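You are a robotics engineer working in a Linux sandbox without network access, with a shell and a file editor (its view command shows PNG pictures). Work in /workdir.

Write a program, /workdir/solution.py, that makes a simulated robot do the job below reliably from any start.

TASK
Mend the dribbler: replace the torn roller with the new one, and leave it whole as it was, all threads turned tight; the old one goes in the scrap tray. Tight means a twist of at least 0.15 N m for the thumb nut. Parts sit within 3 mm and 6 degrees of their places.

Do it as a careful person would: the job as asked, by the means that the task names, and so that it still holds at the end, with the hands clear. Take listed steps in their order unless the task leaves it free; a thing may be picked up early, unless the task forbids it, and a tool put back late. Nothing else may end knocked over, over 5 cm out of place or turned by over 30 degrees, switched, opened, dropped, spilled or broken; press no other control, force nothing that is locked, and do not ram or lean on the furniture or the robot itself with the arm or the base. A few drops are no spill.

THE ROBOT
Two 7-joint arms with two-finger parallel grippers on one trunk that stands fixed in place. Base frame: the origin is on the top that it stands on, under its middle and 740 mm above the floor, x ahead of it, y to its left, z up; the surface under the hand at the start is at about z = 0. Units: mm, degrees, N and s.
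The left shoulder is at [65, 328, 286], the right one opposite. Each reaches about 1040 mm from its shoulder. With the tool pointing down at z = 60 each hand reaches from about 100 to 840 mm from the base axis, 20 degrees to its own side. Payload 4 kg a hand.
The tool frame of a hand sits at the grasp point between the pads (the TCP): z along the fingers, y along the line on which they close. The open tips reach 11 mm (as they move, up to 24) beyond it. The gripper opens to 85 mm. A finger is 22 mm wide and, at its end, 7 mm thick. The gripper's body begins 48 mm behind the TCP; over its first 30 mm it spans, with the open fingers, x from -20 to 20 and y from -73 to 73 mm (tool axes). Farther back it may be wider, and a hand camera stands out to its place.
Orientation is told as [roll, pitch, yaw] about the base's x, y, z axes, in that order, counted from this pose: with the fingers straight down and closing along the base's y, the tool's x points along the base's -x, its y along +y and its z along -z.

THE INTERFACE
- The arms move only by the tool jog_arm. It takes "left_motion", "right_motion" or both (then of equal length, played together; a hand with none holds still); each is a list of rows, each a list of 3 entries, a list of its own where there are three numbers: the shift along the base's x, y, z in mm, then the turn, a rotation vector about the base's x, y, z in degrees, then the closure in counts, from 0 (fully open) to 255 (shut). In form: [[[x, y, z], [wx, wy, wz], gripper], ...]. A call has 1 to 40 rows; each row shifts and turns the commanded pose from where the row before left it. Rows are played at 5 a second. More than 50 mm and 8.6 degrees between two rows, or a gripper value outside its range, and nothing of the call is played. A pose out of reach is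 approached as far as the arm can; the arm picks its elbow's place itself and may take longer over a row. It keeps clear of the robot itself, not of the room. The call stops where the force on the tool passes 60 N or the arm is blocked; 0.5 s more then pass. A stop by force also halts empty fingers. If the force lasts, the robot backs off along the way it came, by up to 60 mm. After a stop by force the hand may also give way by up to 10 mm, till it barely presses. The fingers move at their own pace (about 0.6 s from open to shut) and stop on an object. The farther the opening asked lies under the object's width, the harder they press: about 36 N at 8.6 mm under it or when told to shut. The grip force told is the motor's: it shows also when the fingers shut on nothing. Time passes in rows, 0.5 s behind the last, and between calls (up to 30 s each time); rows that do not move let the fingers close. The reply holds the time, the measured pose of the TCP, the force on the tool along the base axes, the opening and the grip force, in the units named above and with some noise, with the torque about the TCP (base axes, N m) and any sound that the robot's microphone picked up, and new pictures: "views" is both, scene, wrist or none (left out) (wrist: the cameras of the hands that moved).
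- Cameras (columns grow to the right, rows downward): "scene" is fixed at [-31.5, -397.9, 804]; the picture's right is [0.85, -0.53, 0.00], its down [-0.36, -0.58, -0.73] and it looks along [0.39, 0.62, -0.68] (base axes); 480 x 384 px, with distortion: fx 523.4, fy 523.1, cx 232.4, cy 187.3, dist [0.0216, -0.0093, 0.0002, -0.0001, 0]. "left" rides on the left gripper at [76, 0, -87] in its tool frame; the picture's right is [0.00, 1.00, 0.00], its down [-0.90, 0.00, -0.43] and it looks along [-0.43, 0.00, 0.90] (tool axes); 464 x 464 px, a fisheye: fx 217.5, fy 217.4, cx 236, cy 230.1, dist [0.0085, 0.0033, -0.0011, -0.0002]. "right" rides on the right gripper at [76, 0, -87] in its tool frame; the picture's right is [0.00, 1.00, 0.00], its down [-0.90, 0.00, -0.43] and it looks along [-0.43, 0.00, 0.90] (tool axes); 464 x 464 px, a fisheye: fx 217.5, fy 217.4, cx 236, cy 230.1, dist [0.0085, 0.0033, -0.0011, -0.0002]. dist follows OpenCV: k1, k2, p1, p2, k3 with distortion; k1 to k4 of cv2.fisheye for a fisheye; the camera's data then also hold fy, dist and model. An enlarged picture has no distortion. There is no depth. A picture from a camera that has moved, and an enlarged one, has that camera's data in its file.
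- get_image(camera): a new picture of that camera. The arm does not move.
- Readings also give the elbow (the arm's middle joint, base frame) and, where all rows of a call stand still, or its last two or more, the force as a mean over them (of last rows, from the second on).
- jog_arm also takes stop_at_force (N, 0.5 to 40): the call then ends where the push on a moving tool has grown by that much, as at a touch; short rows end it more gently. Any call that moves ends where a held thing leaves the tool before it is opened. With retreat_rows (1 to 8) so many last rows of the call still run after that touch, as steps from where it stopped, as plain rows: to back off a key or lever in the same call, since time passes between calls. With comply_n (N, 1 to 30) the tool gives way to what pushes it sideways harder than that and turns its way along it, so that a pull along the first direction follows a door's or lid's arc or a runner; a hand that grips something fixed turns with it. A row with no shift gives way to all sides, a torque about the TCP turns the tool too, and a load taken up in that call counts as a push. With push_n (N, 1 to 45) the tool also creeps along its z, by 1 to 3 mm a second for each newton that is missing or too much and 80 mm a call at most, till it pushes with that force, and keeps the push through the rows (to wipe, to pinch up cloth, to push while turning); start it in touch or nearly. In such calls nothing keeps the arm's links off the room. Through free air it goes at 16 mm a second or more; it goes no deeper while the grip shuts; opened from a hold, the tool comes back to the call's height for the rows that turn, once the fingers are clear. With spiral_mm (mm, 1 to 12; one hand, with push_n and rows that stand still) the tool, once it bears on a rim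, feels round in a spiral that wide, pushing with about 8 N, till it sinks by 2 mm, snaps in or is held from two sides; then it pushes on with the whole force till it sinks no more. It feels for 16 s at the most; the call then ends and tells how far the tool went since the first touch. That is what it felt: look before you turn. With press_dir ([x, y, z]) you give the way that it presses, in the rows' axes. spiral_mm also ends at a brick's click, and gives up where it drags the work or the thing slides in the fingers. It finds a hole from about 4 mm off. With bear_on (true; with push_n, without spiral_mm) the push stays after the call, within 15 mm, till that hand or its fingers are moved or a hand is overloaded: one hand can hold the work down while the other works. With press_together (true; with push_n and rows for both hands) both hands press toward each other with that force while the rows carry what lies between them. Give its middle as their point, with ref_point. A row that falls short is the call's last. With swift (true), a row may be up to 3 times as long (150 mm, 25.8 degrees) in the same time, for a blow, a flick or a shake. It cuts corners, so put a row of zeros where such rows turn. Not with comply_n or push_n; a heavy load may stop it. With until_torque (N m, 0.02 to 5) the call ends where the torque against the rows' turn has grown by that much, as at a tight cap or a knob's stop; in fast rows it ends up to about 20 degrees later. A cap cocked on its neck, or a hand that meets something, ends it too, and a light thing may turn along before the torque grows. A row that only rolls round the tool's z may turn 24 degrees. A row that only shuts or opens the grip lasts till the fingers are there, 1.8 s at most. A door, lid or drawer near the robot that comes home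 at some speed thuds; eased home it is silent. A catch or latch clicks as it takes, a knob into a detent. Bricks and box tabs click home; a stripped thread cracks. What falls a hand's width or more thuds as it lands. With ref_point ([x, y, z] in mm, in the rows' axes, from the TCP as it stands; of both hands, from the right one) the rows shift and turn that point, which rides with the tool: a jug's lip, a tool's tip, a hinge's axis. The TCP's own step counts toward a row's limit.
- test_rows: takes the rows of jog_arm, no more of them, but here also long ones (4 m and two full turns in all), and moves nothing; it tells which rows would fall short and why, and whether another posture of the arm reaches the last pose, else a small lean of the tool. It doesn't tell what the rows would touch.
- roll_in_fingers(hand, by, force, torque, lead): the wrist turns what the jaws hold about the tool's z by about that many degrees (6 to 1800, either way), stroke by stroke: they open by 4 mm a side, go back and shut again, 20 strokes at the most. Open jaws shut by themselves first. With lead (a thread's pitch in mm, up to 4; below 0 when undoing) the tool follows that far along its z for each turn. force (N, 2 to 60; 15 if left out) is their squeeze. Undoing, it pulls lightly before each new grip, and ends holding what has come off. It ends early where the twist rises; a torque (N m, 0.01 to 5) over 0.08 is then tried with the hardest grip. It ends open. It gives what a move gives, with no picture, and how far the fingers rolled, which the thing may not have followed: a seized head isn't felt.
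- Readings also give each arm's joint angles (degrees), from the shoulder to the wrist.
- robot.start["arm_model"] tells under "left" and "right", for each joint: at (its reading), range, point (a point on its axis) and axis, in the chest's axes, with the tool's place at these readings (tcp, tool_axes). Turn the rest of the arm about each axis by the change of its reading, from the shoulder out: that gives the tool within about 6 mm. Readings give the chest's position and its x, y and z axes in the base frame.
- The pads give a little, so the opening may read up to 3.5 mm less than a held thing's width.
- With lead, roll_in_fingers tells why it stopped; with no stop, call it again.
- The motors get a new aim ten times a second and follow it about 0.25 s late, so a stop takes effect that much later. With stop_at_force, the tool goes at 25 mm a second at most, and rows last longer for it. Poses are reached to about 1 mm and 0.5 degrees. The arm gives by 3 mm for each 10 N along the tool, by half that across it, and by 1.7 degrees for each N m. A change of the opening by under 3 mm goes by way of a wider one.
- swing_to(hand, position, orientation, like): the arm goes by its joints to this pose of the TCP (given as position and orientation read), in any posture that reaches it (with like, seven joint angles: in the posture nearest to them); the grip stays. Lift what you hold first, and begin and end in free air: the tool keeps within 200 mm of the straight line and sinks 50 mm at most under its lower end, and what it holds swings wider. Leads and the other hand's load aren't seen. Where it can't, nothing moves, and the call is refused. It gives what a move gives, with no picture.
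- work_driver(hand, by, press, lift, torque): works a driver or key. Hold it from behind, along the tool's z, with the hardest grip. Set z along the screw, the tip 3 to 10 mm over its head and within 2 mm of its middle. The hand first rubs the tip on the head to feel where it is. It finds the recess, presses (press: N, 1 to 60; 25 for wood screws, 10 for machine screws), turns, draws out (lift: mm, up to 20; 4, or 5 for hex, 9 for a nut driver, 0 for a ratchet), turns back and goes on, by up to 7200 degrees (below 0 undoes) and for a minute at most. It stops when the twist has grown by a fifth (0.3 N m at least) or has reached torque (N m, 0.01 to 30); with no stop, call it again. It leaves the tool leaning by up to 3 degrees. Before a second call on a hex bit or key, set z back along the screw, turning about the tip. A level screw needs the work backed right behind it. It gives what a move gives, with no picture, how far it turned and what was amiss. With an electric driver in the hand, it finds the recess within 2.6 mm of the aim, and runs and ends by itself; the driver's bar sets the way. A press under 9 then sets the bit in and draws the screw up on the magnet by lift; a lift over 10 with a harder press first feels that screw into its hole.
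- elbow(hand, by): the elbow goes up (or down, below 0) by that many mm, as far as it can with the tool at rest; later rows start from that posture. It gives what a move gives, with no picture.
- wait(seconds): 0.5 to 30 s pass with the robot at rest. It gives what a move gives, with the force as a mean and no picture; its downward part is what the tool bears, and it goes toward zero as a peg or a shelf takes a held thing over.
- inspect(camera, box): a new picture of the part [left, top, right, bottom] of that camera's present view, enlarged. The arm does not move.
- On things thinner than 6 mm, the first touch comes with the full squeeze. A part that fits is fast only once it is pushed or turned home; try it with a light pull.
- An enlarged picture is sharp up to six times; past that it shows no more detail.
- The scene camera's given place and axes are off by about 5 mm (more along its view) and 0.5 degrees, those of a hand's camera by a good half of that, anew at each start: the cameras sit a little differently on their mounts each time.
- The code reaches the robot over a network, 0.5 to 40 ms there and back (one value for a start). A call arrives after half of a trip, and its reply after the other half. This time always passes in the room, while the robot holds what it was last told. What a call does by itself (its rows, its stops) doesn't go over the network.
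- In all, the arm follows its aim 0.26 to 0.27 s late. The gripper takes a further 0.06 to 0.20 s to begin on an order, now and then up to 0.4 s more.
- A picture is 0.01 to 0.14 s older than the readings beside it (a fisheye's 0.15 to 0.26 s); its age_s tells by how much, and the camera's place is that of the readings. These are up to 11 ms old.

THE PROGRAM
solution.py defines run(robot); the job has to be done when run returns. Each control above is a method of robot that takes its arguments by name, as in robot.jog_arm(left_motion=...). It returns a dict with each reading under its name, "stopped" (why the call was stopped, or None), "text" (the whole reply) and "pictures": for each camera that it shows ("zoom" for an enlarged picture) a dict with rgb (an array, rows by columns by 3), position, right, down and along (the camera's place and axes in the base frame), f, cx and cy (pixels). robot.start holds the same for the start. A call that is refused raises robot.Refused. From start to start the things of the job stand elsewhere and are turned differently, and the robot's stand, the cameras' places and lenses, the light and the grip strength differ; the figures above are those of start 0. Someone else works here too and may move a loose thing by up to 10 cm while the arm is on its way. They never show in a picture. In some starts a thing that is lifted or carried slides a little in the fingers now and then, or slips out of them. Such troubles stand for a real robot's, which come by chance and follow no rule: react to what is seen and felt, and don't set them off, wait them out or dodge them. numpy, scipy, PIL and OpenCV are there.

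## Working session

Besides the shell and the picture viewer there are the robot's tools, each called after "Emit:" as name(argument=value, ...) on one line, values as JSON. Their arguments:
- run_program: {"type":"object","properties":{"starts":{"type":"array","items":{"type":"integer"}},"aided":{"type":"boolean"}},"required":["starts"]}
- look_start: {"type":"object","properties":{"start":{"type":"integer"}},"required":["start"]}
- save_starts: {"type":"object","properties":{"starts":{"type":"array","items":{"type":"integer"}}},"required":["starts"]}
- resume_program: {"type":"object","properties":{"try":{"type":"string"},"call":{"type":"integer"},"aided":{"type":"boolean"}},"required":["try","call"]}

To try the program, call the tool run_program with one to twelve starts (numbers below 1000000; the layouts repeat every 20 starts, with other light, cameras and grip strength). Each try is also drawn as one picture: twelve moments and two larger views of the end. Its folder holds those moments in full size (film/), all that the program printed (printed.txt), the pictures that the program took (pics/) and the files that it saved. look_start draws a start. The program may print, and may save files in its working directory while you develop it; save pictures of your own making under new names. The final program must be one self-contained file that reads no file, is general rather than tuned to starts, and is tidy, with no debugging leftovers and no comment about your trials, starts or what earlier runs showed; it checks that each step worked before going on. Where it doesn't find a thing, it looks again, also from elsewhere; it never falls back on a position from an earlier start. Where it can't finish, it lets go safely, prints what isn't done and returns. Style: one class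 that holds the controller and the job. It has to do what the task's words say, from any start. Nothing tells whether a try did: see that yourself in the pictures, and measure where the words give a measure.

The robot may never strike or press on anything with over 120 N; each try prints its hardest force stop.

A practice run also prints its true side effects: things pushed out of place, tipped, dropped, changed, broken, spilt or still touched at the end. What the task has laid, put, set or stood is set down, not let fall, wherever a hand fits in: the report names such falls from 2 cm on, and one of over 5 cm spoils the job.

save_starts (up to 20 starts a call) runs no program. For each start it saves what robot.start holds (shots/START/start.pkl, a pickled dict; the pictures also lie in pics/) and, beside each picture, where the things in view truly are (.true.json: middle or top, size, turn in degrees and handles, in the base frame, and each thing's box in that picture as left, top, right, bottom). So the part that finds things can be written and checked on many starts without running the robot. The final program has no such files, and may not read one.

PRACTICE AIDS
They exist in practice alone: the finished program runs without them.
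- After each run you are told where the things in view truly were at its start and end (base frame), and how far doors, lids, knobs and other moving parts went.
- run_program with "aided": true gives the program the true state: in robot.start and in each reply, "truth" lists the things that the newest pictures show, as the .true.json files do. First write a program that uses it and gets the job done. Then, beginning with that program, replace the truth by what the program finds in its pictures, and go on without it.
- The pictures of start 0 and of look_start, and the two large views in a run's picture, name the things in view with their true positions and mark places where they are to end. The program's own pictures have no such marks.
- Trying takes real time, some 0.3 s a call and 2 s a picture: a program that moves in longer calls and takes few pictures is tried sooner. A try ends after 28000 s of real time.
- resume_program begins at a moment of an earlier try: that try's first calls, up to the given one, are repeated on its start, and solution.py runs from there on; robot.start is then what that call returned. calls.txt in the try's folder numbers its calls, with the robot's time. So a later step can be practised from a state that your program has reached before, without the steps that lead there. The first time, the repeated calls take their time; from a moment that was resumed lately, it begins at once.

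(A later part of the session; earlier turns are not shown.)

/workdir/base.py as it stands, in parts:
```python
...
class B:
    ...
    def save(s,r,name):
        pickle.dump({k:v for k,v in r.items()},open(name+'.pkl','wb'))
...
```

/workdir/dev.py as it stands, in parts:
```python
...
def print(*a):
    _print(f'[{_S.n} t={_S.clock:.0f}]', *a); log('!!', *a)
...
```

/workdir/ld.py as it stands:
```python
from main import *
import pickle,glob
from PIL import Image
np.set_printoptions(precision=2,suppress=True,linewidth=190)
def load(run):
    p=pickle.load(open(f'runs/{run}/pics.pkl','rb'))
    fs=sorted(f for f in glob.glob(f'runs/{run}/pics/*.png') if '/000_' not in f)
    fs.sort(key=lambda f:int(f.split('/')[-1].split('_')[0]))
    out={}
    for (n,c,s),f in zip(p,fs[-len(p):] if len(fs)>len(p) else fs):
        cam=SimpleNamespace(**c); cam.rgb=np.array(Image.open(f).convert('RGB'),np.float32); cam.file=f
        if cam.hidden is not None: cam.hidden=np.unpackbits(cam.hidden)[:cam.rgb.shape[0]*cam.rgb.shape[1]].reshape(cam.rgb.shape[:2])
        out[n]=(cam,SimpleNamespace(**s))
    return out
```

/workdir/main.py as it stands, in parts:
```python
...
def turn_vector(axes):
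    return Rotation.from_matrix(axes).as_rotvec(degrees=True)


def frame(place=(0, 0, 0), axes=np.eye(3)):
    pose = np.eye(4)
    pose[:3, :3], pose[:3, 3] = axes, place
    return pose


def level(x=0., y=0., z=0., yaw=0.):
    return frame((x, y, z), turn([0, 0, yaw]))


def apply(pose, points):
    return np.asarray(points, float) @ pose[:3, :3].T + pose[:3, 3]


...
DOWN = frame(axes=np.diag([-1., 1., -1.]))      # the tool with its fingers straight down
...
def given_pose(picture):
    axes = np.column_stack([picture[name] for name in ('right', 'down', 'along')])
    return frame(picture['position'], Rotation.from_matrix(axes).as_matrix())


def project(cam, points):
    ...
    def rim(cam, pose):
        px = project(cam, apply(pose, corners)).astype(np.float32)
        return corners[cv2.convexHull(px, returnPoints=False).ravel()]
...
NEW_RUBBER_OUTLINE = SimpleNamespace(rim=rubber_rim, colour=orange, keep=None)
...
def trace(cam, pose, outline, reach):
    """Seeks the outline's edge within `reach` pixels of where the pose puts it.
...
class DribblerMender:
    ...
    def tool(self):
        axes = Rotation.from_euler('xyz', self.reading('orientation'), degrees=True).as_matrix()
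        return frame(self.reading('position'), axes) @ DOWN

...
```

```bash
cd /workdir && ls runs; grep -n -A14 "> check_seated new roller\|> locate\|TRUTH new" runs/013_start10/log.txt | cut -c1-200 | sed -n 1,120p; grep -n "fit\|TRUTH\|^ *= " runs/013_start3/log.txt | cut -c1-160 | sed -n 1,100p
```

```text
002_start0
003_start0
004_start0
005_start0
006_start0
007_start0
008_start0
008_start10
008_start12
008_start17
008_start19
008_start2
008_start3
008_start6
009_start0
010_start0
011_start0
011_start10
011_start2
011_start3
012_start2
013_start10
013_start12
013_start2
013_start3
139:  > locate bridge . [363.18 105.78 115.  ] [ 0.  0. -0.]
140-   #109 261 7r  [362.4, 162.2, 119.4] [-0.2, -0.2, 0.0] F [-0.1, -0.4, -0.7] M [0.0, -0.01, -0.01] w 46.6 j7 111.5 ez 574 
141-   #110 inspect {'camera': 'right', 'box': [58, 136, 248, 326]}
142-   #111 262 3r  [363.3, 106.2, 119.1] [-0.1, -0.2, 0.0] F [0.7, -0.3, -0.2] M [0.01, 0.0, -0.01] w 46.6 j7 113.2 ez 602 
143-   #112 inspect {'camera': 'right', 'box': [122, 128, 326, 332]}
144-      fit [-7.14  0.66 -8.01  1.95 57.24  2.93] 0.4
145-      fit [-2.16 -4.4  31.95 -0.18  0.29 -0.25] 0.97
146-   = [359.77  99.52  45.95] [-0.19  0.29 -0.25]
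147-      TRUTH bearing bridge [360.0, 100.0, 58.0] -90.0 0
148-  > plan_grasp bridge [359.77  99.52  45.95] [-0.19  0.29 -0.25] None
149-   = [359.95  99.63  80.95] [-0.19  0.29 -0.25] 46
150-  #113 264 2r  [361.4, 99.3, 150.8] [-0.1, 0.1, -0.4] F [0.5, 0.2, 0.1] M [0.03, 0.01, 0.02] w 46.6 j7 113.9 ez 610 
151-  #114 265 2r  [360.6, 99.7, 123.7] [-0.2, 0.2, -0.5] F [0.3, 0.7, 0.2] M [0.02, -0.01, 0.02] w 46.6 j7 113.8 ez 605 
152-  #115 inspect {'camera': 'right', 'box': [145, 140, 327, 323]}
153-     fit [ 0.27  0.14  0.    0.   -0.   -0.02] 0.99
--
202:   > locate new roller . [315.53  88.36 107.74] [ 16.     0.   -96.71]
203-    #144 313 14r  [366.7, 81.8, 122.6] [16.1, 0.0, -96.8] F [-0.6, -0.3, -0.2] M [-0.01, 0.01, -0.03] w 31.5 j7 14.5 ez 626 
204-    #145 inspect {'camera': 'right', 'box': [58, 144, 245, 331]}
205-    #146 314 3r  [314.9, 87.8, 115.1] [16.1, 0.0, -96.7] F [-0.1, 0.5, 0.2] M [0.02, -0.01, 0.0] w 31.5 j7 7.6 ez 632 
206-    #147 inspect {'camera': 'right', 'box': [128, 141, 315, 328]}
207-       fit [-0.9  -1.91  7.15 -1.28  0.62  0.51] 0.77
208-       fit [-0.01  0.    0.09  0.14  2.03 -0.05] 0.77
209-    = [319.97  85.82  16.24] [ 0.    1.42 83.81]
210:       TRUTH new roller [320.0, 86.0, 18.0] 84.0 0
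211-   > plan_grasp new roller [319.97  85.82  16.24] [ 0.    1.42 83.81] [349.   100.02  40.  ] [  0.     0.   -90.07]
212-    = [318.94 101.5   35.17] [  8.    -1.42 -96.19] 26
213-   #148 316 3r  [309.1, 104.0, 115.7] [8.2, -1.5, -96.0] F [1.1, -0.4, -0.2] M [0.0, -0.01, 0.05] w 26.2 j7 16.2 ez 625 
214-   #149 317 3r  [313.9, 103.4, 76.4] [7.7, -1.4, -96.0] F [-0.7, 0.6, 0.8] M [-0.03, -0.04, -0.01] w 26.2 j7 16.3 ez 605 
215-   #150 inspect {'camera': 'right', 'box': [159, 168, 314, 323]}
216-      fit [ 0.45 -0.08 -0.    0.   -0.   -0.07] 0.93
217-   > take new roller [319.97  85.82  16.24] [ 0.    1.42 83.81] [318.94 101.5   35.17] [  8.    -1.42 -96.19]
218-    #151 320 9r {'stop_at_force': 4} [319.2, 102.0, 35.3] [7.7, -1.4, -96.0] F [0.2, -0.4, 0.4] M [0.1, -0.03, 0.02] w 26.2 j7 16.1 ez 584 
219-    #152 321 1r  [319.1, 101.9, 35.2] [7.7, -1.4, -96.0] F [-0.12, 0.12, 0.08] M [-0.03, 0.0, 0.02] w 17.1 j7 16.0 ez 584 
220-    #153 322 5r {'stop_at_force': 15} [319.0, 102.5, 60.4] [7.7, -1.3, -96.0] F [0.1, 0.9, 0.8] M [0.06, 0.02, 0.0] w 17.1 j7 17.8 ez 595 
221-  > park
222-   > free_place
223-    = [191.66  -4.68  28.52] [  0.     0.05 -96.19]
224-   #154 324 4r  [319.3, 101.9, 117.3] [7.7, -1.4, -96.0] F [0.5, 0.6, -0.8] M [-0.04, 0.01, 0.02] w 17.1 j7 18.4 ez 622 
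--
241:   > locate new roller . [198.25 -19.82 108.31] [ -8.     0.   -97.13]
242-    #164 342 14r  [252.4, -26.0, 114.3] [-7.9, 0.4, -96.8] F [0.2, -0.7, 0.4] M [0.04, 0.04, -0.02] w 32.6 j7 38.3 ez 667 
243-    #165 inspect {'camera': 'right', 'box': [99, 133, 275, 309]}
244-    #166 343 3r  [198.4, -19.6, 105.9] [-8.0, 0.2, -96.9] F [-0.1, 0.4, 0.2] M [0.0, -0.01, -0.04] w 32.6 j7 31.5 ez 670 
245-    #167 inspect {'camera': 'right', 'box': [169, 133, 359, 323]}
246-       fit [-5.86 -0.94 -3.09 -1.31  3.67  0.8 ] 0.69
247-       fit [-0.01 -0.03 -0.    0.17  3.62 -0.06] 0.69
248-    = [189.69 -20.46   5.9 ] [ 0.    1.96 83.79]
249:       TRUTH new roller [190.0, -20.0, 9.0] 84.0 9
250-   > plan_grasp new roller [189.69 -20.46   5.9 ] [ 0.    1.96 83.79] [349.   100.02  40.  ] [  0.     0.   -90.07]
251-    = [189.76 -19.8   25.39] [  0.    -1.96 -96.21] 32
252-   #168 346 3r  [189.5, -16.4, 94.9] [-0.3, -1.9, -96.3] F [0.6, -0.1, 1.0] M [-0.02, 0.01, 0.0] w 32.6 j7 17.5 ez 666 
253-   #169 346 2r  [190.7, -19.0, 66.5] [-0.4, -1.9, -96.3] F [0.0, 0.1, -0.1] M [0.02, -0.02, -0.01] w 32.6 j7 17.9 ez 656 
254-   #170 inspect {'camera': 'right', 'box': [154, 147, 317, 310]}
255-      fit [ 0.13 -0.42  0.    0.   -0.   -0.27] 0.91
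256-   > take new roller [189.69 -20.46   5.9 ] [ 0.    1.96 83.79] [189.76 -19.8   25.39] [  0.    -1.96 -96.21]
257-    #171 349 9r {'stop_at_force': 4} [188.6, -19.7, 26.3] [-0.4, -1.9, -96.3] F [-0.1, 0.2, -1.3] M [-0.03, -0.03, -0.01] w 32.6 j7 17.7 ez 631 
258-    #172 350 1r  [188.9, -19.5, 26.4] [0.3, -1.8, -96.3] F [0.21, -0.01, 0.4] M [0.0, -0.02, -0.01] w 17.8 j7 16.9 ez 631 
259-    #173 352 5r {'stop_at_force': 15} [188.9, -19.6, 52.0] [0.1, -2.1, -96.3] F [0.0, 0.5, 0.3] M [0.0, 0.0, 0.01] w 17.8 j7 16.9 ez 648 
260-  > bring_over [349.   100.02  40.  ] [  0.     0.   -90.07] 15
261-   #174 353 4r  [188.4, -19.7, 117.9] [0.1, -2.1, -96.3] F [-0.8, 0.4, 0.0] M [0.02, 0.01, -0.02] w 17.8 j7 16.2 ez 680 
262-   #175 358 23r  [349.8, 98.4, 117.2] [0.0, 0.0, 89.8] F [-0.6, -0.1, 0.1] M [-0.01, 0.04, 0.01] w 17.8 j7 -116.3 ez 574 
263-   > measure_load
--
267:       TRUTH new roller [350.0, 98.0, 100.0] -90.0 9
268-   #177 360 4r  [349.1, 99.5, 74.9] [0.2, -0.6, 89.9] F [0.3, -0.2, -0.5] M [0.0, 0.02, 0.0] w 17.8 j7 -113.8 ez 558 
269-   = [349.    99.69  58.6 ] [-0.   -0.89 89.98]
270-  #178 363 12r {'stop_at_force': 3.0} [349.3, 99.2, 58.4] [0.1, -0.5, 89.9] F [0.7, 0.6, 0.1] M [-0.05, -0.01, 0.0] w 17.8 j7 -112.9 ez 552 stopped in row 12 (right hand): the force on the tool ch
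271-  #179 364 1r  [349.2, 99.1, 58.3] [0.1, -0.5, 89.9] F [-0.18, -0.06, 0.26] M [0.0, -0.05, -0.01] w 32.4 j7 -112.9 ez 552 
272:  > check_seated new roller [349.   100.02  40.  ] [  0.     0.   -90.07]
273-   #180 365 4r  [350.1, 99.7, 88.4] [0.1, -0.6, 89.9] F [-0.2, 0.9, 0.8] M [-0.02, 0.0, 0.01] w 32.4 j7 -114.7 ez 567 
274:   > locate new roller . [349.46  99.3  113.4 ] [ 0.1  -0.52 89.9 ]
275-    #181 367 3r  [349.7, 99.1, 115.8] [0.1, -0.5, 89.9] F [0.4, 0.1, 0.9] M [-0.01, 0.02, 0.02] w 32.4 j7 -116.3 ez 576 
276-    #182 368 3r  [293.0, 99.5, 115.4] [0.1, -0.6, 89.9] F [-0.2, -0.1, -0.2] M [-0.04, -0.03, -0.01] w 32.4 j7 -120.3 ez 594 
277-    #183 369 0r {'hand': 'right', 'by': 300} [293.5, 99.6, 115.3] [0.1, -0.6, 89.9] F [-0.6, 0.0, 0.6] M [-0.02, 0.0, 0.02] w 32.4 j7 -134.4 ez 623 
278-       >> right hand out of reach, approached as far as the arm can: row 1
279-    #184 inspect {'camera': 'right', 'box': [92, 146, 243, 297]}
280-    #185 371 3r  [350.6, 98.5, 115.2] [0.2, -0.5, 89.9] F [0.4, -0.5, 0.6] M [-0.01, 0.01, 0.01] w 32.4 j7 -129.4 ez 605 
281-    #186 inspect {'camera': 'right', 'box': [161, 146, 315, 299]}
282-       fit [ 0.76 -0.23 -2.76  1.43 -0.24  0.08] 0.84
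283-       fit [-0.01 -0.06  0.05 -0.16  3.78  0.08] 0.98
284-    = [349.76  99.72  37.3 ] [  0.     1.28 -90.  ]
285:       TRUTH new roller [349.0, 99.0, 40.0] -90.0 11
286- !! Trying again: the new roller does not sit right.
287- > seat_new_roller
288-  > fetch new roller [349.   100.02  40.  ] [  0.     0.   -90.07]
289-   > survey 40 -50 0
290-    #187 378 35r  [400.3, 51.4, 329.4] [0.0, -0.3, -0.1] F [0.0, 0.1, -0.4] M [0.02, 0.03, -0.01] w 84.5 j7 116.3 ez 643 
291-    #188 get_image {'camera': 'right'}
292-   > spot_part . new roller [349.69  99.14 115.84] [ 0.12 -0.52 89.9 ]
293-    = [352.25 105.58   9.  ] [ 0.    0.   91.79]
294-   > plan_grasp new roller [352.25 105.58   9.  ] [ 0.    0.   91.79] [349.   100.02  40.  ] [  0.     0.   -90.07]
295-    = [351.78 120.57  26.  ] [  0.     0.   -88.21] 32
296:   > locate new roller . [351.78 120.57 106.  ] [  0.     0.   -88.21]
297-    #189 383 13r  [408.1, 124.3, 115.6] [-0.1, -0.3, -88.2] F [0.4, 0.4, 0.4] M [0.0, 0.02, 0.0] w 31.6 j7 30.1 ez 572 
298-    #190 inspect {'camera': 'right', 'box': [72, 159, 251, 338]}
299-    #191 384 3r  [352.9, 120.6, 115.4] [0.0, -0.2, -88.1] F [0.2, -0.3, -0.1] M [0.04, 0.0, 0.01] w 31.6 j7 24.9 ez 594 
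300-    #192 inspect {'camera': 'right', 'box': [137, 157, 320, 340]}
301-       fit [-3.38  1.17 30.64 -1.07 -0.97 -1.88] 0.7
302-       fit [-0.07 -4.99 -1.61  7.26  1.83 -0.25] 0.72
303-    = [348.78  95.76  38.15] [  0.     6.17 -90.44]
304:       TRUTH new roller [349.0, 99.0, 40.0] -90.0 11
305-   > plan_grasp new roller [348.78  95.76  38.15] [  0.     6.17 -90.44] [349.   100.02  40.  ] [  0.     0.   -90.07]
306-    = [346.41  93.96  54.89] [  8.     6.17 -90.44] 32
307-   #193 386 3r  [336.6, 87.2, 124.1] [7.8, 6.1, -90.3] F [0.4, 0.7, 0.4] M [-0.03, -0.02, 0.0] w 31.6 j7 16.7 ez 640 
308-   #194 387 2r  [340.3, 89.6, 96.7] [7.7, 6.0, -90.3] F [0.5, 0.4, -0.6] M [0.03, -0.01, 0.0] w 31.6 j7 15.7 ez 628 
309-   #195 inspect {'camera': 'right', 'box': [156, 148, 320, 312]}
310-      fit [ 0.94  1.2  -0.   -0.   -0.    1.11] 0.87
311-   > take new roller [348.78  95.76  38.15] [  0.     6.17 -90.44] [346.41  93.96  54.89] [  8.     6.17 -90.44]
312-    #196 390 9r {'stop_at_force': 4} [347.1, 93.8, 54.4] [7.7, 6.0, -90.3] F [-0.2, -0.1, 0.7] M [-0.02, 0.03, 0.01] w 31.6 j7 14.4 ez 605 
313-    #197 391 1r  [346.9, 94.1, 54.8] [8.1, 6.0, -90.3] F [-0.53, -0.16, 0.58] M [-0.03, 0.0, 0.03] w 18.1 j7 13.8 ez 604 
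314-    #198 392 5r {'stop_at_force': 15} [347.8, 94.9, 79.9] [8.1, 6.0, -90.4] F [0.3, -1.0, 0.1] M [0.0, -0.01, -0.01] w 18.1 j7 15.0 ez 618 
315-  > bring_over [349.   100.02  40.  ] [  0.     0.   -90.07] 15
316-   #199 394 3r  [347.0, 94.6, 116.4] [8.1, 6.0, -90.4] F [-0.8, 0.5, -0.9] M [0.01, -0.03, 0.01] w 18.1 j7 16.6 ez 634 
317-   #200 395 3r  [349.0, 100.7, 116.5] [0.0, -0.1, -90.0] F [-0.4, 0.4, -1.1] M [0.02, -0.01, -0.01] w 18.1 j7 23.5 ez 608 
318-   > measure_load
--
322:       TRUTH new roller [349.0, 104.0, 101.0] -90.0 8
323-   #202 396 5r  [350.5, 96.6, 71.9] [0.0, 4.8, -90.2] F [0.4, 0.7, -0.1] M [0.0, 0.04, 0.01] w 18.1 j7 24.5 ez 600 
324-   = [349.02  95.94  55.77] [ -0.01   4.7  -90.29]
22:     fit [ 7.43 -0.16  0.19  0.28  4.47  2.47 -0.29 -0.1  -0.32] 0.73
24:     TRUTH bearing bridge [360.0, 100.0, 58.0] -90.0 0
70:   = [460.    0.   27.5] [ 0.    0.   -8.89]
122:   = [430.  230.   27.5] [ 0.   0.  -2.9]
139:   = [363.22 104.77   0.  ] [  0.   0. 180.]
141:   = [363.22 104.77  35.  ] [ 0.  0. -0.] 46
147:      fit [-10.24   5.88   9.98  10.75  49.88   9.99] 0.52
148:      fit [-2.28 -3.19 32.5  -0.98  0.18 -0.48] 0.97
149:   = [359.75  99.72  46.5 ] [-0.98  0.18 -0.48]
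150:      TRUTH bearing bridge [360.0, 99.0, 58.0] -90.0 0
152:   = [359.86 100.31  81.49] [-0.98  0.18 -0.48] 46
156:     fit [-0.43 -0.26 -0.    0.   -0.   -0.  ] 0.99
163:   = [209.34 120.14  34.51] [-0.22  0.02 -0.48]
179:      TRUTH scrap tray [445.0, -135.0, 15.0] -90.0 0
188:     fit [ 1.6  -0.05 -0.   -0.   -0.    0.15] 0.91
202:    = [424.57  94.41   9.  ] [ 0.    0.   77.47]
204:    = [429.56 116.86  26.  ] [   0.      0.   -102.53] 26
210:       fit [ 1.49  2.13 -1.8  -3.71  0.34  1.58] 0.9
211:       fit [-0.39 -1.76 -0.65  3.46 -1.   -0.21] 0.96
212:    = [424.54  88.9    6.95] [   0.     -0.11 -101.19]
213:       TRUTH new roller [425.0, 90.0, 9.0] -101.0 0
215:    = [429.01 111.5   26.4 ] [   0.     -0.11 -101.19] 26
219:      fit [-0.13  0.38  0.   -0.    0.   -0.09] 0.94
226:    = [194.39  12.18  29.4 ] [  -0.      0.21 -101.19]
241:    = [200.33  -5.77   9.  ] [ 0.    0.   79.11]
243:    = [201.65   1.11  26.  ] [   0.      0.   -100.89] 32
249:       fit [-6.12  2.43  0.04 -1.22  4.16 -0.35] 0.69
250:       fit [-0.37 -1.6  -0.46  1.48 -9.1  -0.16] 0.74
251:    = [192.68 -10.82   8.79] [   0.      1.24 -101.39]
252:       TRUTH new roller [193.0, -10.0, 9.0] -101.0 15
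254:    = [192.6  -11.18  25.79] [   0.      1.24 -101.39] 32
258:      fit [ 0.28  0.07 -0.    0.   -0.    0.05] 0.88
268:       fit [ 0.45  0.4   0.32 -0.   -0.48  0.3 ] 0.74
270:       TRUTH new roller [350.0, 103.0, 100.0] -90.0 11
272:   = [348.61 100.6   56.31] [  0.     0.64 -89.52]
285:       fit [-0.22 -2.55 -0.07 -0.11  5.71 -0.07] 0.82
286:       fit [-0.    0.17 -0.03  0.15 -4.91 -0.02] 0.81
287:    = [348.79  97.79  39.91] [  0.     0.05 -89.91]
288:       TRUTH new roller [349.0, 101.0, 40.0] -90.0 11
295:    = [211.59 119.46   0.  ] [  0.   0. 180.]
297:    = [211.59 119.46  35.  ] [ 0.  0. -0.] 46
303:       fit [-1.4   1.34  0.05 -0.99  1.05 -0.4 ] 1.0
304:    = [210.19 120.8    0.05] [-0.99  1.05 -0.41]
305:       TRUTH bearing bridge [210.0, 121.0, 13.0] -90.0 0
307:    = [210.83 121.4   35.03] [-0.99  1.05 -0.41] 46
311:      fit [-0.35  0.67  0.    0.   -0.    0.21] 1.0
321:       fit [ 0.7   0.8  -0.79 -0.01 -1.04  0.  ] 0.81
323:       TRUTH bearing bridge [357.0, 102.0, 101.0] -90.0 1
325:   = [361.2   99.48  79.58] [-0.12  0.9   0.09]
336:       fit [ 0.9  -0.61  0.65 -0.22  0.15 -0.07] 0.97
337:    = [360.91  99.6   46.65] [-0.22  0.15  0.11]
338:       TRUTH bearing bridge [361.0, 99.0, 58.0] -90.0 0
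346:     = [461.03   0.02   0.  ] [ 0.  0. 90.]
348:     = [461.03   0.02  27.5 ] [ 0.  0. -0.] 36
354:        fit [ 1.5   0.64 -1.01 -0.07  0.14  0.37] 0.98
355:     = [462.54   0.66  -1.01] [ 0.14  0.07 90.37]
356:        TRUTH thumb nut [428.0, 229.0, 7.0] -78.0 0
357:        TRUTH thumb nut [462.0, 1.0, 7.0] 156.0 0
359:     = [462.6    0.69  26.49] [-0.07  0.14  0.37] 36
363:       fit [-0.25  0.56  0.    0.   -0.   -5.02] 0.84
372:       fit [ 0.62  0.28 -0.75 -0.03 -0.95 -0.03] 0.63
374:       TRUTH thumb nut [428.0, 229.0, 7.0] -78.0 0
375:       TRUTH thumb nut [370.0, 54.0, 101.0] 147.0 1
428:   = True
435:   = True
443:     = [427.79 228.05   0.  ] [ 0.  0. 90.]
445:     = [427.79 228.05  27.5 ] [ 0.  0. -0.] 36
451:        fit [ 0.68  1.35 -1.59 -0.32 -0.3  -1.73] 0.98
452:     = [428.47 229.4   -1.59] [-0.31  0.32 88.27]
453:        TRUTH thumb nut [428.0, 229.0, 7.0] -78.0 0
454:        TRUTH thumb nut [372.0, 54.0, 62.0] 114.0 0
456:     = [428.32 229.55  25.91] [-0.32 -0.31 -1.73] 36
460:       fit [-0.76 -0.32  0.    0.    0.   -0.32] 0.97
469:       fit [ 0.8   0.41 -0.02 -0.    0.13  0.03] 0.69
471:       TRUTH thumb nut [370.0, 148.0, 98.0] -77.0 0
472:       TRUTH thumb nut [372.0, 54.0, 62.0] 114.0 0
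522:   = True
529:   = True
```

```bash
cd /workdir && grep -n -B2 -A22 "def stand_aside\|def easy_pose" main_v1.py | sed -n 1,80p; python3 -c "
import pickle
s=pickle.load(open('shots/2/start.pkl','rb'))
print(s.keys()); print(s['arm_model']['left'])"
```

```text
538-        self.move(level(z=max(safe - goal[2, 3], 0)) @ goal, 30 if self.load else 45, spin)
539-
540:    def easy_pose(self, place):
541-        """An upright tool pose at this place that leaves the last joint where it is, or less far out."""
542-        wrist = self.wrist_at(frame(place), 0)
543-        return level(*place, heading(self.aim @ DOWN) + np.clip(wrist, -140, 140) - wrist) @ DOWN
544-
545-    def strain(self, goal):
546-        """A cost that grows as the goal takes the last joint towards its stops."""
547-        wrist = wrap(self.wrist_at(goal, heading(goal @ DOWN) - heading(self.aim @ DOWN)))
548-        return max(abs(wrist) - 130, 0) / 25 + abs(wrist - self.wrist()) / 400
549-
550-    # ------------------------------------------------------------ looking
551-
552-    def look(self):
553-        picture = self.robot.get_image(camera=self.hand)['pictures'][self.hand]
554-        return camera(picture, self.tool() @ self.mount, self.tint)
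555-
556-    def look_close(self, points):
557-        """An enlarged picture of these points, with the fingers masked."""
558-        tool = self.tool()
559-        whole = camera(self.robot.start['pictures'][self.hand], tool @ self.mount, self.tint)
560-        px = project(whole, points)
561-        half = np.clip(np.ptp(px, axis=0).max() / 2 + 14, 45, 150)
562-        middle = np.clip((px.min(0) + px.max(0)) / 2, half, whole.rgb.shape[0] - half)
--
788-        raise RuntimeError('the dribbler is not to be seen')
789-
790:    def stand_aside(self, bare):
791-        """Takes the idle hand high and away from the work, but keeps it well over the table."""
792-        over_table = footprint(np.vstack([GRID[bare], apply(self.shoulder(), ring(130, 0))]))
793-        inside = ndimage.distance_transform_edt(over_table) * CELL
794-        reach = norm(GRID[..., :2] - self.shoulder()[:2, 3], axis=-1)
795-        away = norm(GRID[..., :2] - self.dribbler[:2, 3], axis=-1)
796-        score = np.minimum(inside, 160) * 2 + np.minimum(away, 360) - reach / 10
797-        score[(reach < 215) | (reach > 450) | (GRID[..., 0] < 230)] = -np.inf
798-        place = GRID[np.unravel_index(score.argmax(), score.shape)] + 400 * UP
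799-        self.move(level(z=400 - self.aim[2, 3]) @ self.aim)
800-        self.move(self.easy_pose(place), 25)
801-
802-    def calibrate(self):
803-        """Finds the dribbler's exact pose and the camera's on the hand from views all round."""
804-        self.dribbler = self.search(spot_dribbler, 'dribbler')
805-        cams = []
806-        for yaw, x, y, z in ((0, 40, -50, 175), (0, 30, 45, 125), (-90, 30, -45, 150),
807-                             (180, 30, 45, 130), (180, 40, -50, 175), (90, 30, 45, 150)):
808-            self.travel(self.dribbler @ level(yaw=yaw) @ level(x, y, z) @ DOWN)
809-            cams.append(self.look_close(apply(self.dribbler, np.vstack([PLATE, *STUDS]))))
810-
811-        def scene(x):
812-            pose, slip = self.dribbler @ level(x[0], x[1], 0, x[2]), nudged(np.eye(4), x[3:])
dict_keys(['stopped', 'text', 'clock', 'left_position', 'left_orientation', 'left_contact_force', 'left_moment', 'left_gripper_width', 'left_finger_force', 'left_joint angles', 'left_elbow', 'right_position', 'right_orientation', 'right_contact_force', 'right_moment', 'right_gripper_width', 'right_finger_force', 'right_joint angles', 'right_elbow', 'chest position', 'chest axes', 'pictures', 'arm_model'])
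{'at': [21.54, 37.28, -19.37, 57.55, 11.61, 86.82, 142.15], 'range': [[-175.0, 175.0], [-126.0, 126.0], [-175.0, 175.0], [2.0, 145.0], [-175.0, 175.0], [-117.0, 117.0], [-175.0, 175.0]], 'point': [[60.0, 330.0, -128.3], [62.0, 335.0, 0.0], [182.8, 294.1, 167.4], [297.6, 242.4, 336.1], [458.2, 109.8, 325.9], [541.6, 44.8, 320.0], [541.5, 44.6, 152.6]], 'axis': [[0.0, 0.0, -1.0], [0.3672, 0.9301, 0.0], [0.5633, -0.2224, 0.7957], [0.5919, 0.7805, -0.2009], [0.7887, -0.6123, -0.0553], [0.6133, 0.7899, 0.0001], [0.0002, -0.0001, -1.0]], 'slides': [False, False, False, False, False, False, False], 'tcp': [541.6, 44.6, 10.5], 'tool_axes': [[-1.0, -0.0004, -0.0002], [-0.0004, 1.0, -0.0001], [0.0002, -0.0001, -1.0]]}
```

```bash
cd /workdir && cat > ov.py <<'EOF'
from ld import *
def overlay(cam, pose, outlines, extra=None, reach=6, scale=1):
    img=np.ascontiguousarray(cam.rgb.clip(0,255).astype(np.uint8))
    if scale!=1: img=cv2.resize(img,None,fx=scale,fy=scale,interpolation=cv2.INTER_CUBIC)
    S=lambda p: tuple(int(round(v)) for v in (np.array(p)+.5)*scale-.5)
    for o in outlines:
        px=project(cam,apply(pose,o.rim(cam,pose)))
        for a,b in zip(px,np.roll(px,-1,0)): cv2.line(img,S(a),S(b),(0,255,255),1)
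        pts,n,m,_=trace(cam,pose,o,reach)
        for p in m: cv2.circle(img,S(p),1,(255,0,255),-1)
    if cam.hidden is not None:
        h=cv2.resize(cam.hidden,img.shape[1::-1],interpolation=cv2.INTER_NEAREST)
        cs=cv2.findContours(h,cv2.RETR_LIST,cv2.CHAIN_APPROX_NONE)[0]; cv2.drawContours(img,cs,-1,(255,255,0),1)
    return img
def sheet(imgs, cols, name='m.png'):
    h=max(i.shape[0] for i in imgs); w=max(i.shape[1] for i in imgs)
    rows=(len(imgs)+cols-1)//cols
    out=np.zeros((rows*h,cols*w,3),np.uint8)
    for k,i in enumerate(imgs): out[k//cols*h:k//cols*h+i.shape[0],k%cols*w:k%cols*w+i.shape[1]]=i
    Image.fromarray(out).save(name)
EOF
cat > t12.py <<'EOF'
from ov import *
d=load('013_start10')
print(sorted(d))
imgs=[]
for ns,pose in (((145,147),level(320,86,18,83.8)),((165,167),level(189.7,-20.3,9,83.8)),((184,186),level(349,99.3,40,-90)),((190,192),level(349,99.3,40,-90))):
    for n in ns:
        cam,s=d[n]; print(cam.rgb.shape,cam.f)
        imgs.append(overlay(cam,pose,[NEW_RUBBER_OUTLINE],reach=12))
sheet(imgs,4)
EOF
python3 t12.py
```

```text
[5, 7, 9, 11, 13, 15, 18, 20, 56, 64, 100, 108, 110, 112, 115, 121, 128, 135, 140, 143, 145, 147, 150, 156, 163, 165, 167, 170, 176, 184, 186, 188, 190, 192, 195, 201, 208, 210, 212, 214, 216, 219, 225, 231, 233, 235, 237, 240, 243, 249, 304, 306, 308, 311, 317]
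(464, 464, 3) [381.4 381.4]
(464, 464, 3) [462.2 462.2]
(464, 464, 3) [464.6 464.6]
(464, 464, 3) [440.5 440.5]
(464, 464, 3) [540.9 540.9]
(464, 464, 3) [596.2 596.2]
(464, 464, 3) [415.2 415.2]
(464, 464, 3) [471.6 471.6]
```

View /workdir/m.png

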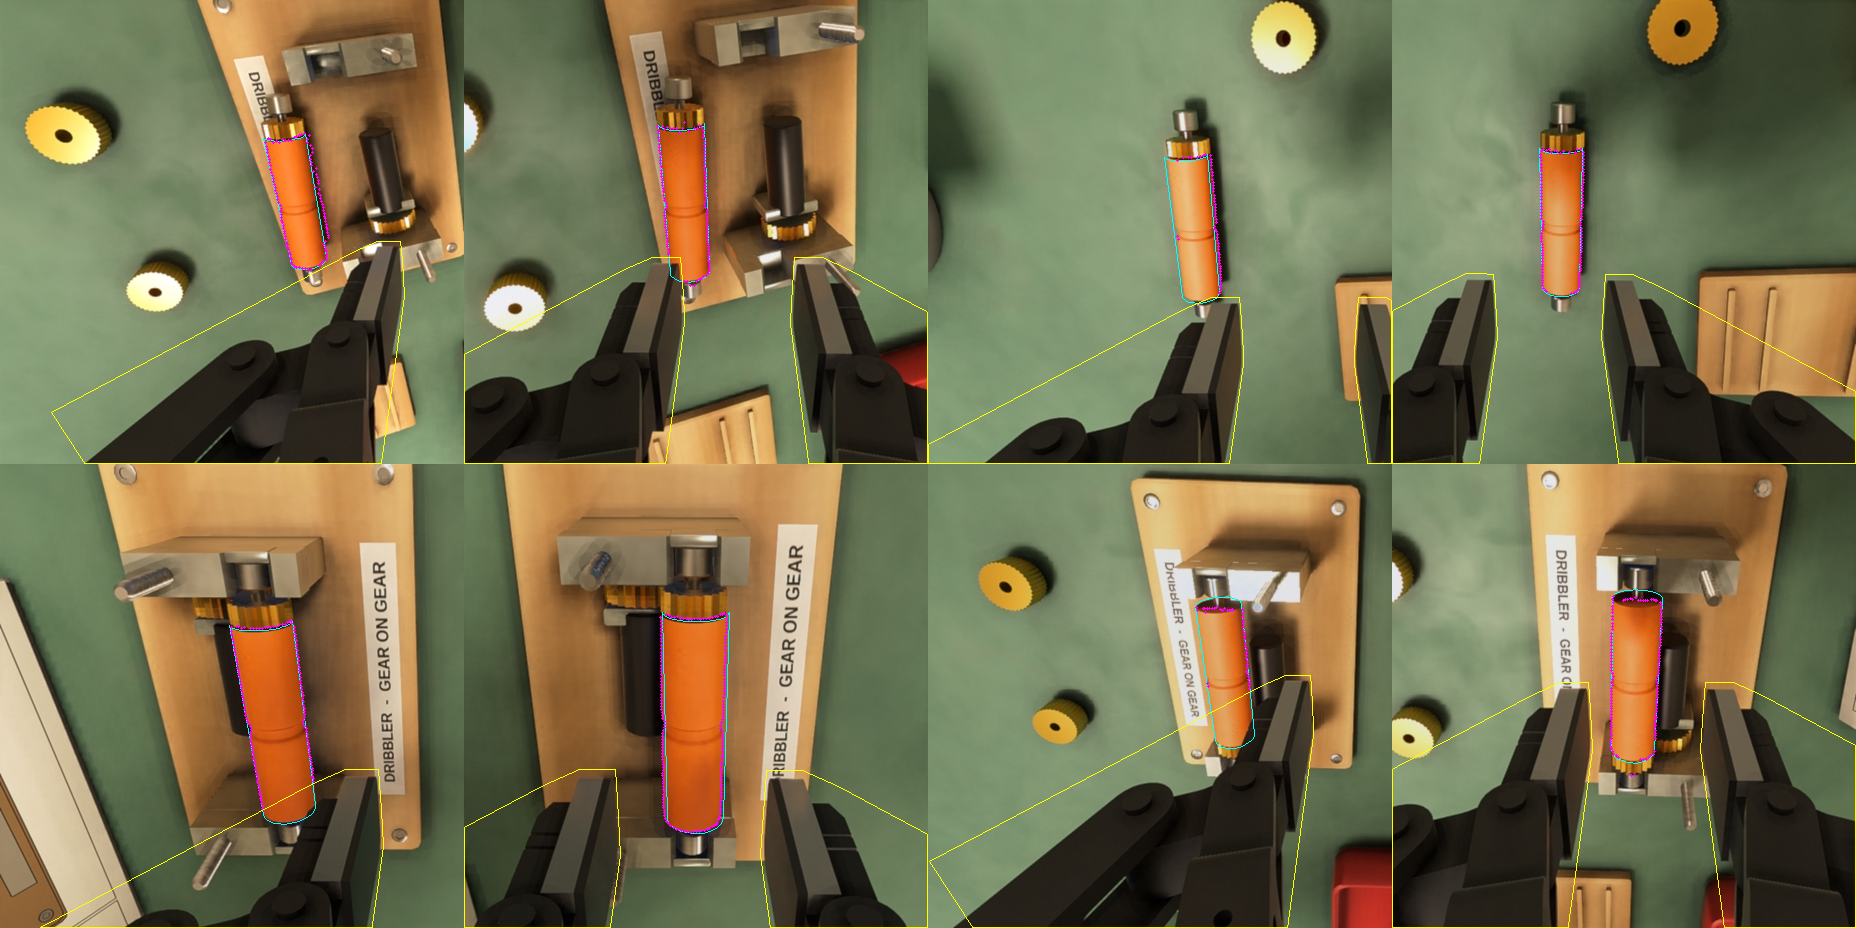

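```bash
cd /workdir && ls runs/013_start10/pics | head -12; f=$(ls runs/013_start10/pics/*zoom*.json | head -1); cat $f; echo; cat > t13.py <<'EOF'
from ld import *
import json
d=load('013_start10')
st=pickle.load(open('shots/10/start.pkl','rb'))
axes = Rotation.from_euler('xyz', st['right_orientation'], degrees=True).as_matrix()
m0 = inv(frame(st['right_position'], axes) @ DOWN) @ given_pose(st['pictures']['right'])
print(m0)
for n,(cam,s) in d.items():
    j=json.load(open(cam.file.replace('.png','.json')))
    t=given_pose(j)@inv(m0)
    e=inv(s.tool)@t
    print(n,j.get('age_s'),t[:3,3]-s.tool[:3,3],turn_vector(e[:3,:3]))
EOF
python3 t13.py
```

```text
000_left.json
000_left.png
000_right.json
000_right.png
000_scene.json
000_scene.png
006_right.json
006_right.png
008_zoom.json
008_zoom.png
010_zoom.json
010_zoom.png
{"position": [329.0, 42.2, 260.9], "right": [-0.184, 0.9829, -0.0039], "down": [0.888, 0.1679, 0.4282], "along": [0.4216, 0.0754, -0.9037], "f": 422.8, "cx": 104.4, "cy": 426.5, "age_s": 0.215}
[[ -0.    -0.9   -0.43  76.3 ]
 [  1.    -0.    -0.    -0.8 ]
 [ -0.    -0.43   0.9  -85.5 ]
 [  0.     0.     0.     1.  ]]
5 0.24 [0.13 0.22 0.24] [-0.02  0.04 -0.02]
7 0.215 [-0.22  0.36  0.3 ] [-0.07 -0.06  0.01]
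9 0.223 [-0.37  0.2   0.15] [-0.04 -0.04 -0.07]
11 0.234 [ 0.68 -0.28  0.03] [-0.06  0.03  0.01]
13 0.231 [ 0.23 -1.41  0.05] [ 0.06  0.07 -0.07]
15 0.235 [ 0.19 -1.36 -0.07] [ 0.03 -0.02 -0.05]
18 0.232 [-0.9  -1.02 -0.  ] [ 0.   -0.05 -0.04]
20 0.238 [ 0.22 -0.18  0.12] [ 0.   -0.01  0.05]
56 0.239 [ 0.03  0.22 -0.01] [-0.    0.06  0.01]
64 0.239 [0.2  0.17 0.18] [-0.01 -0.03 -0.05]
100 0.224 [-0.08  0.1  -0.08] [ 0.04  0.01 -0.05]
108 0.241 [-0.26 -0.06 -0.06] [-0.01 -0.03  0.04]
110 0.222 [-0.08  0.1   0.19] [-0.06 -0.02  0.  ]
112 0.23 [ 0.01  0.29 -0.02] [-0.03 -0.01  0.  ]
115 0.221 [0.1  0.17 0.03] [-0.05  0.   -0.04]
121 0.22 [-0.08  0.13  0.25] [-0.02 -0.02  0.01]
128 0.225 [0.19 0.2  0.18] [-0.01  0.04 -0.02]
135 0.218 [ 0.6  -0.8   0.04] [0.02 0.07 0.02]
140 0.216 [ 0.73 -0.71  0.17] [ 0.02  0.03 -0.01]
143 0.239 [-0.04  0.2   0.24] [-0.01 -0.01 -0.01]
145 0.219 [ 0.44 -0.8   0.  ] [ 0.05 -0.03 -0.04]
147 0.234 [ 0.71 -0.64  0.36] [ 0.05 -0.01  0.02]
150 0.235 [ 0.57 -0.83  0.2 ] [0.01 0.04 0.01]
156 0.233 [ 0.85 -0.78  0.05] [-0.02  0.06 -0.03]
163 0.216 [0.07 0.17 0.1 ] [-0.01 -0.05 -0.05]
165 0.237 [ 1.11 -0.95 -0.02] [0.05 0.   0.06]
167 0.222 [ 0.88 -0.68 -0.15] [ 0.07  0.09 -0.03]
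170 0.216 [ 0.8  -0.74  0.46] [-0.02  0.01 -0.04]
176 0.227 [-0.79 -0.64  0.36] [-0.04  0.03 -0.07]
184 0.218 [-0.68 -0.81  0.2 ] [0.02 0.   0.  ]
186 0.246 [-0.93 -0.9  -0.07] [ 0.04 -0.04 -0.02]
188 0.239 [-0.04  0.04  0.21] [-0.01 -0.    0.03]
190 0.229 [ 0.7  -0.89  0.11] [0.02 0.06 0.02]
192 0.228 [ 1.04 -0.76 -0.11] [ 0.05 -0.02  0.02]
195 0.236 [ 0.48 -0.89  0.29] [0.   0.07 0.02]
201 0.217 [ 0.7  -0.93  0.12] [-0.01  0.01  0.01]
208 0.244 [ 0.77 -0.54  0.18] [-0.03  0.03 -0.01]
210 0.232 [ 0.74 -0.54  0.09] [-0.04  0.02 -0.02]
212 0.222 [-0.05 -0.07 -0.18] [0.04 0.03 0.04]
214 0.233 [ 0.16 -1.72  0.16] [-0.01  0.   -0.03]
216 0.224 [ 0.   -1.3   0.47] [0.03 0.03 0.04]
219 0.219 [ 0.04 -1.36  0.32] [ 0.02 -0.01 -0.02]
225 0.236 [ 0.12 -1.5   0.08] [-0.01  0.02 -0.01]
231 0.244 [ 0.06 -1.23  0.35] [0.06 0.04 0.01]
233 0.229 [-0.04 -1.34  0.05] [0.08 0.04 0.01]
235 0.24 [-0.3  -0.13 -0.01] [-0.04  0.03 -0.03]
237 0.217 [ 0.03 -0.25  0.23] [ 0.   -0.02 -0.06]
240 0.222 [-0.12  0.2  -0.01] [-0.03  0.01 -0.06]
243 0.247 [-0.06  0.18  0.25] [-0.01 -0.03  0.01]
249 0.247 [ 0.3   0.01 -0.01] [-0.06  0.03  0.02]
304 0.232 [-0.02  0.31  0.13] [-0.02  0.05  0.01]
306 0.245 [ 0.01 -0.17  0.26] [ 0.03 -0.02  0.01]
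308 0.22 [-0.26  0.18  0.12] [-0.05  0.03  0.01]
311 0.228 [-0.24 -0.16 -0.04] [ 0.05  0.02 -0.01]
317 0.229 [0.   0.22 0.08] [-0.03  0.01  0.02]
```

```bash
cd /workdir && cat > t12.py <<'EOF'
from ov import *
d=load('013_start10')
imgs=[]
for ns,pose in (((145,147),level(320,86,18,83.8)),((165,167),level(189.7,-20.3,9,83.8)),((184,186),level(349,99.3,40,-90)),((190,192),level(349,99.3,40,-90))):
    for n in ns:
        cam,s=d[n]
        im=overlay(cam,pose,[NEW_RUBBER_OUTLINE],reach=12,scale=3)
        c=(project(cam,pose[:3,3])*3).astype(int)
        imgs.append(im[max(c[1]-380,0):c[1]+380,c[0]-200:c[0]+200])
sheet(imgs,4)
EOF
python3 t12.py
```

```text
(no output)
```

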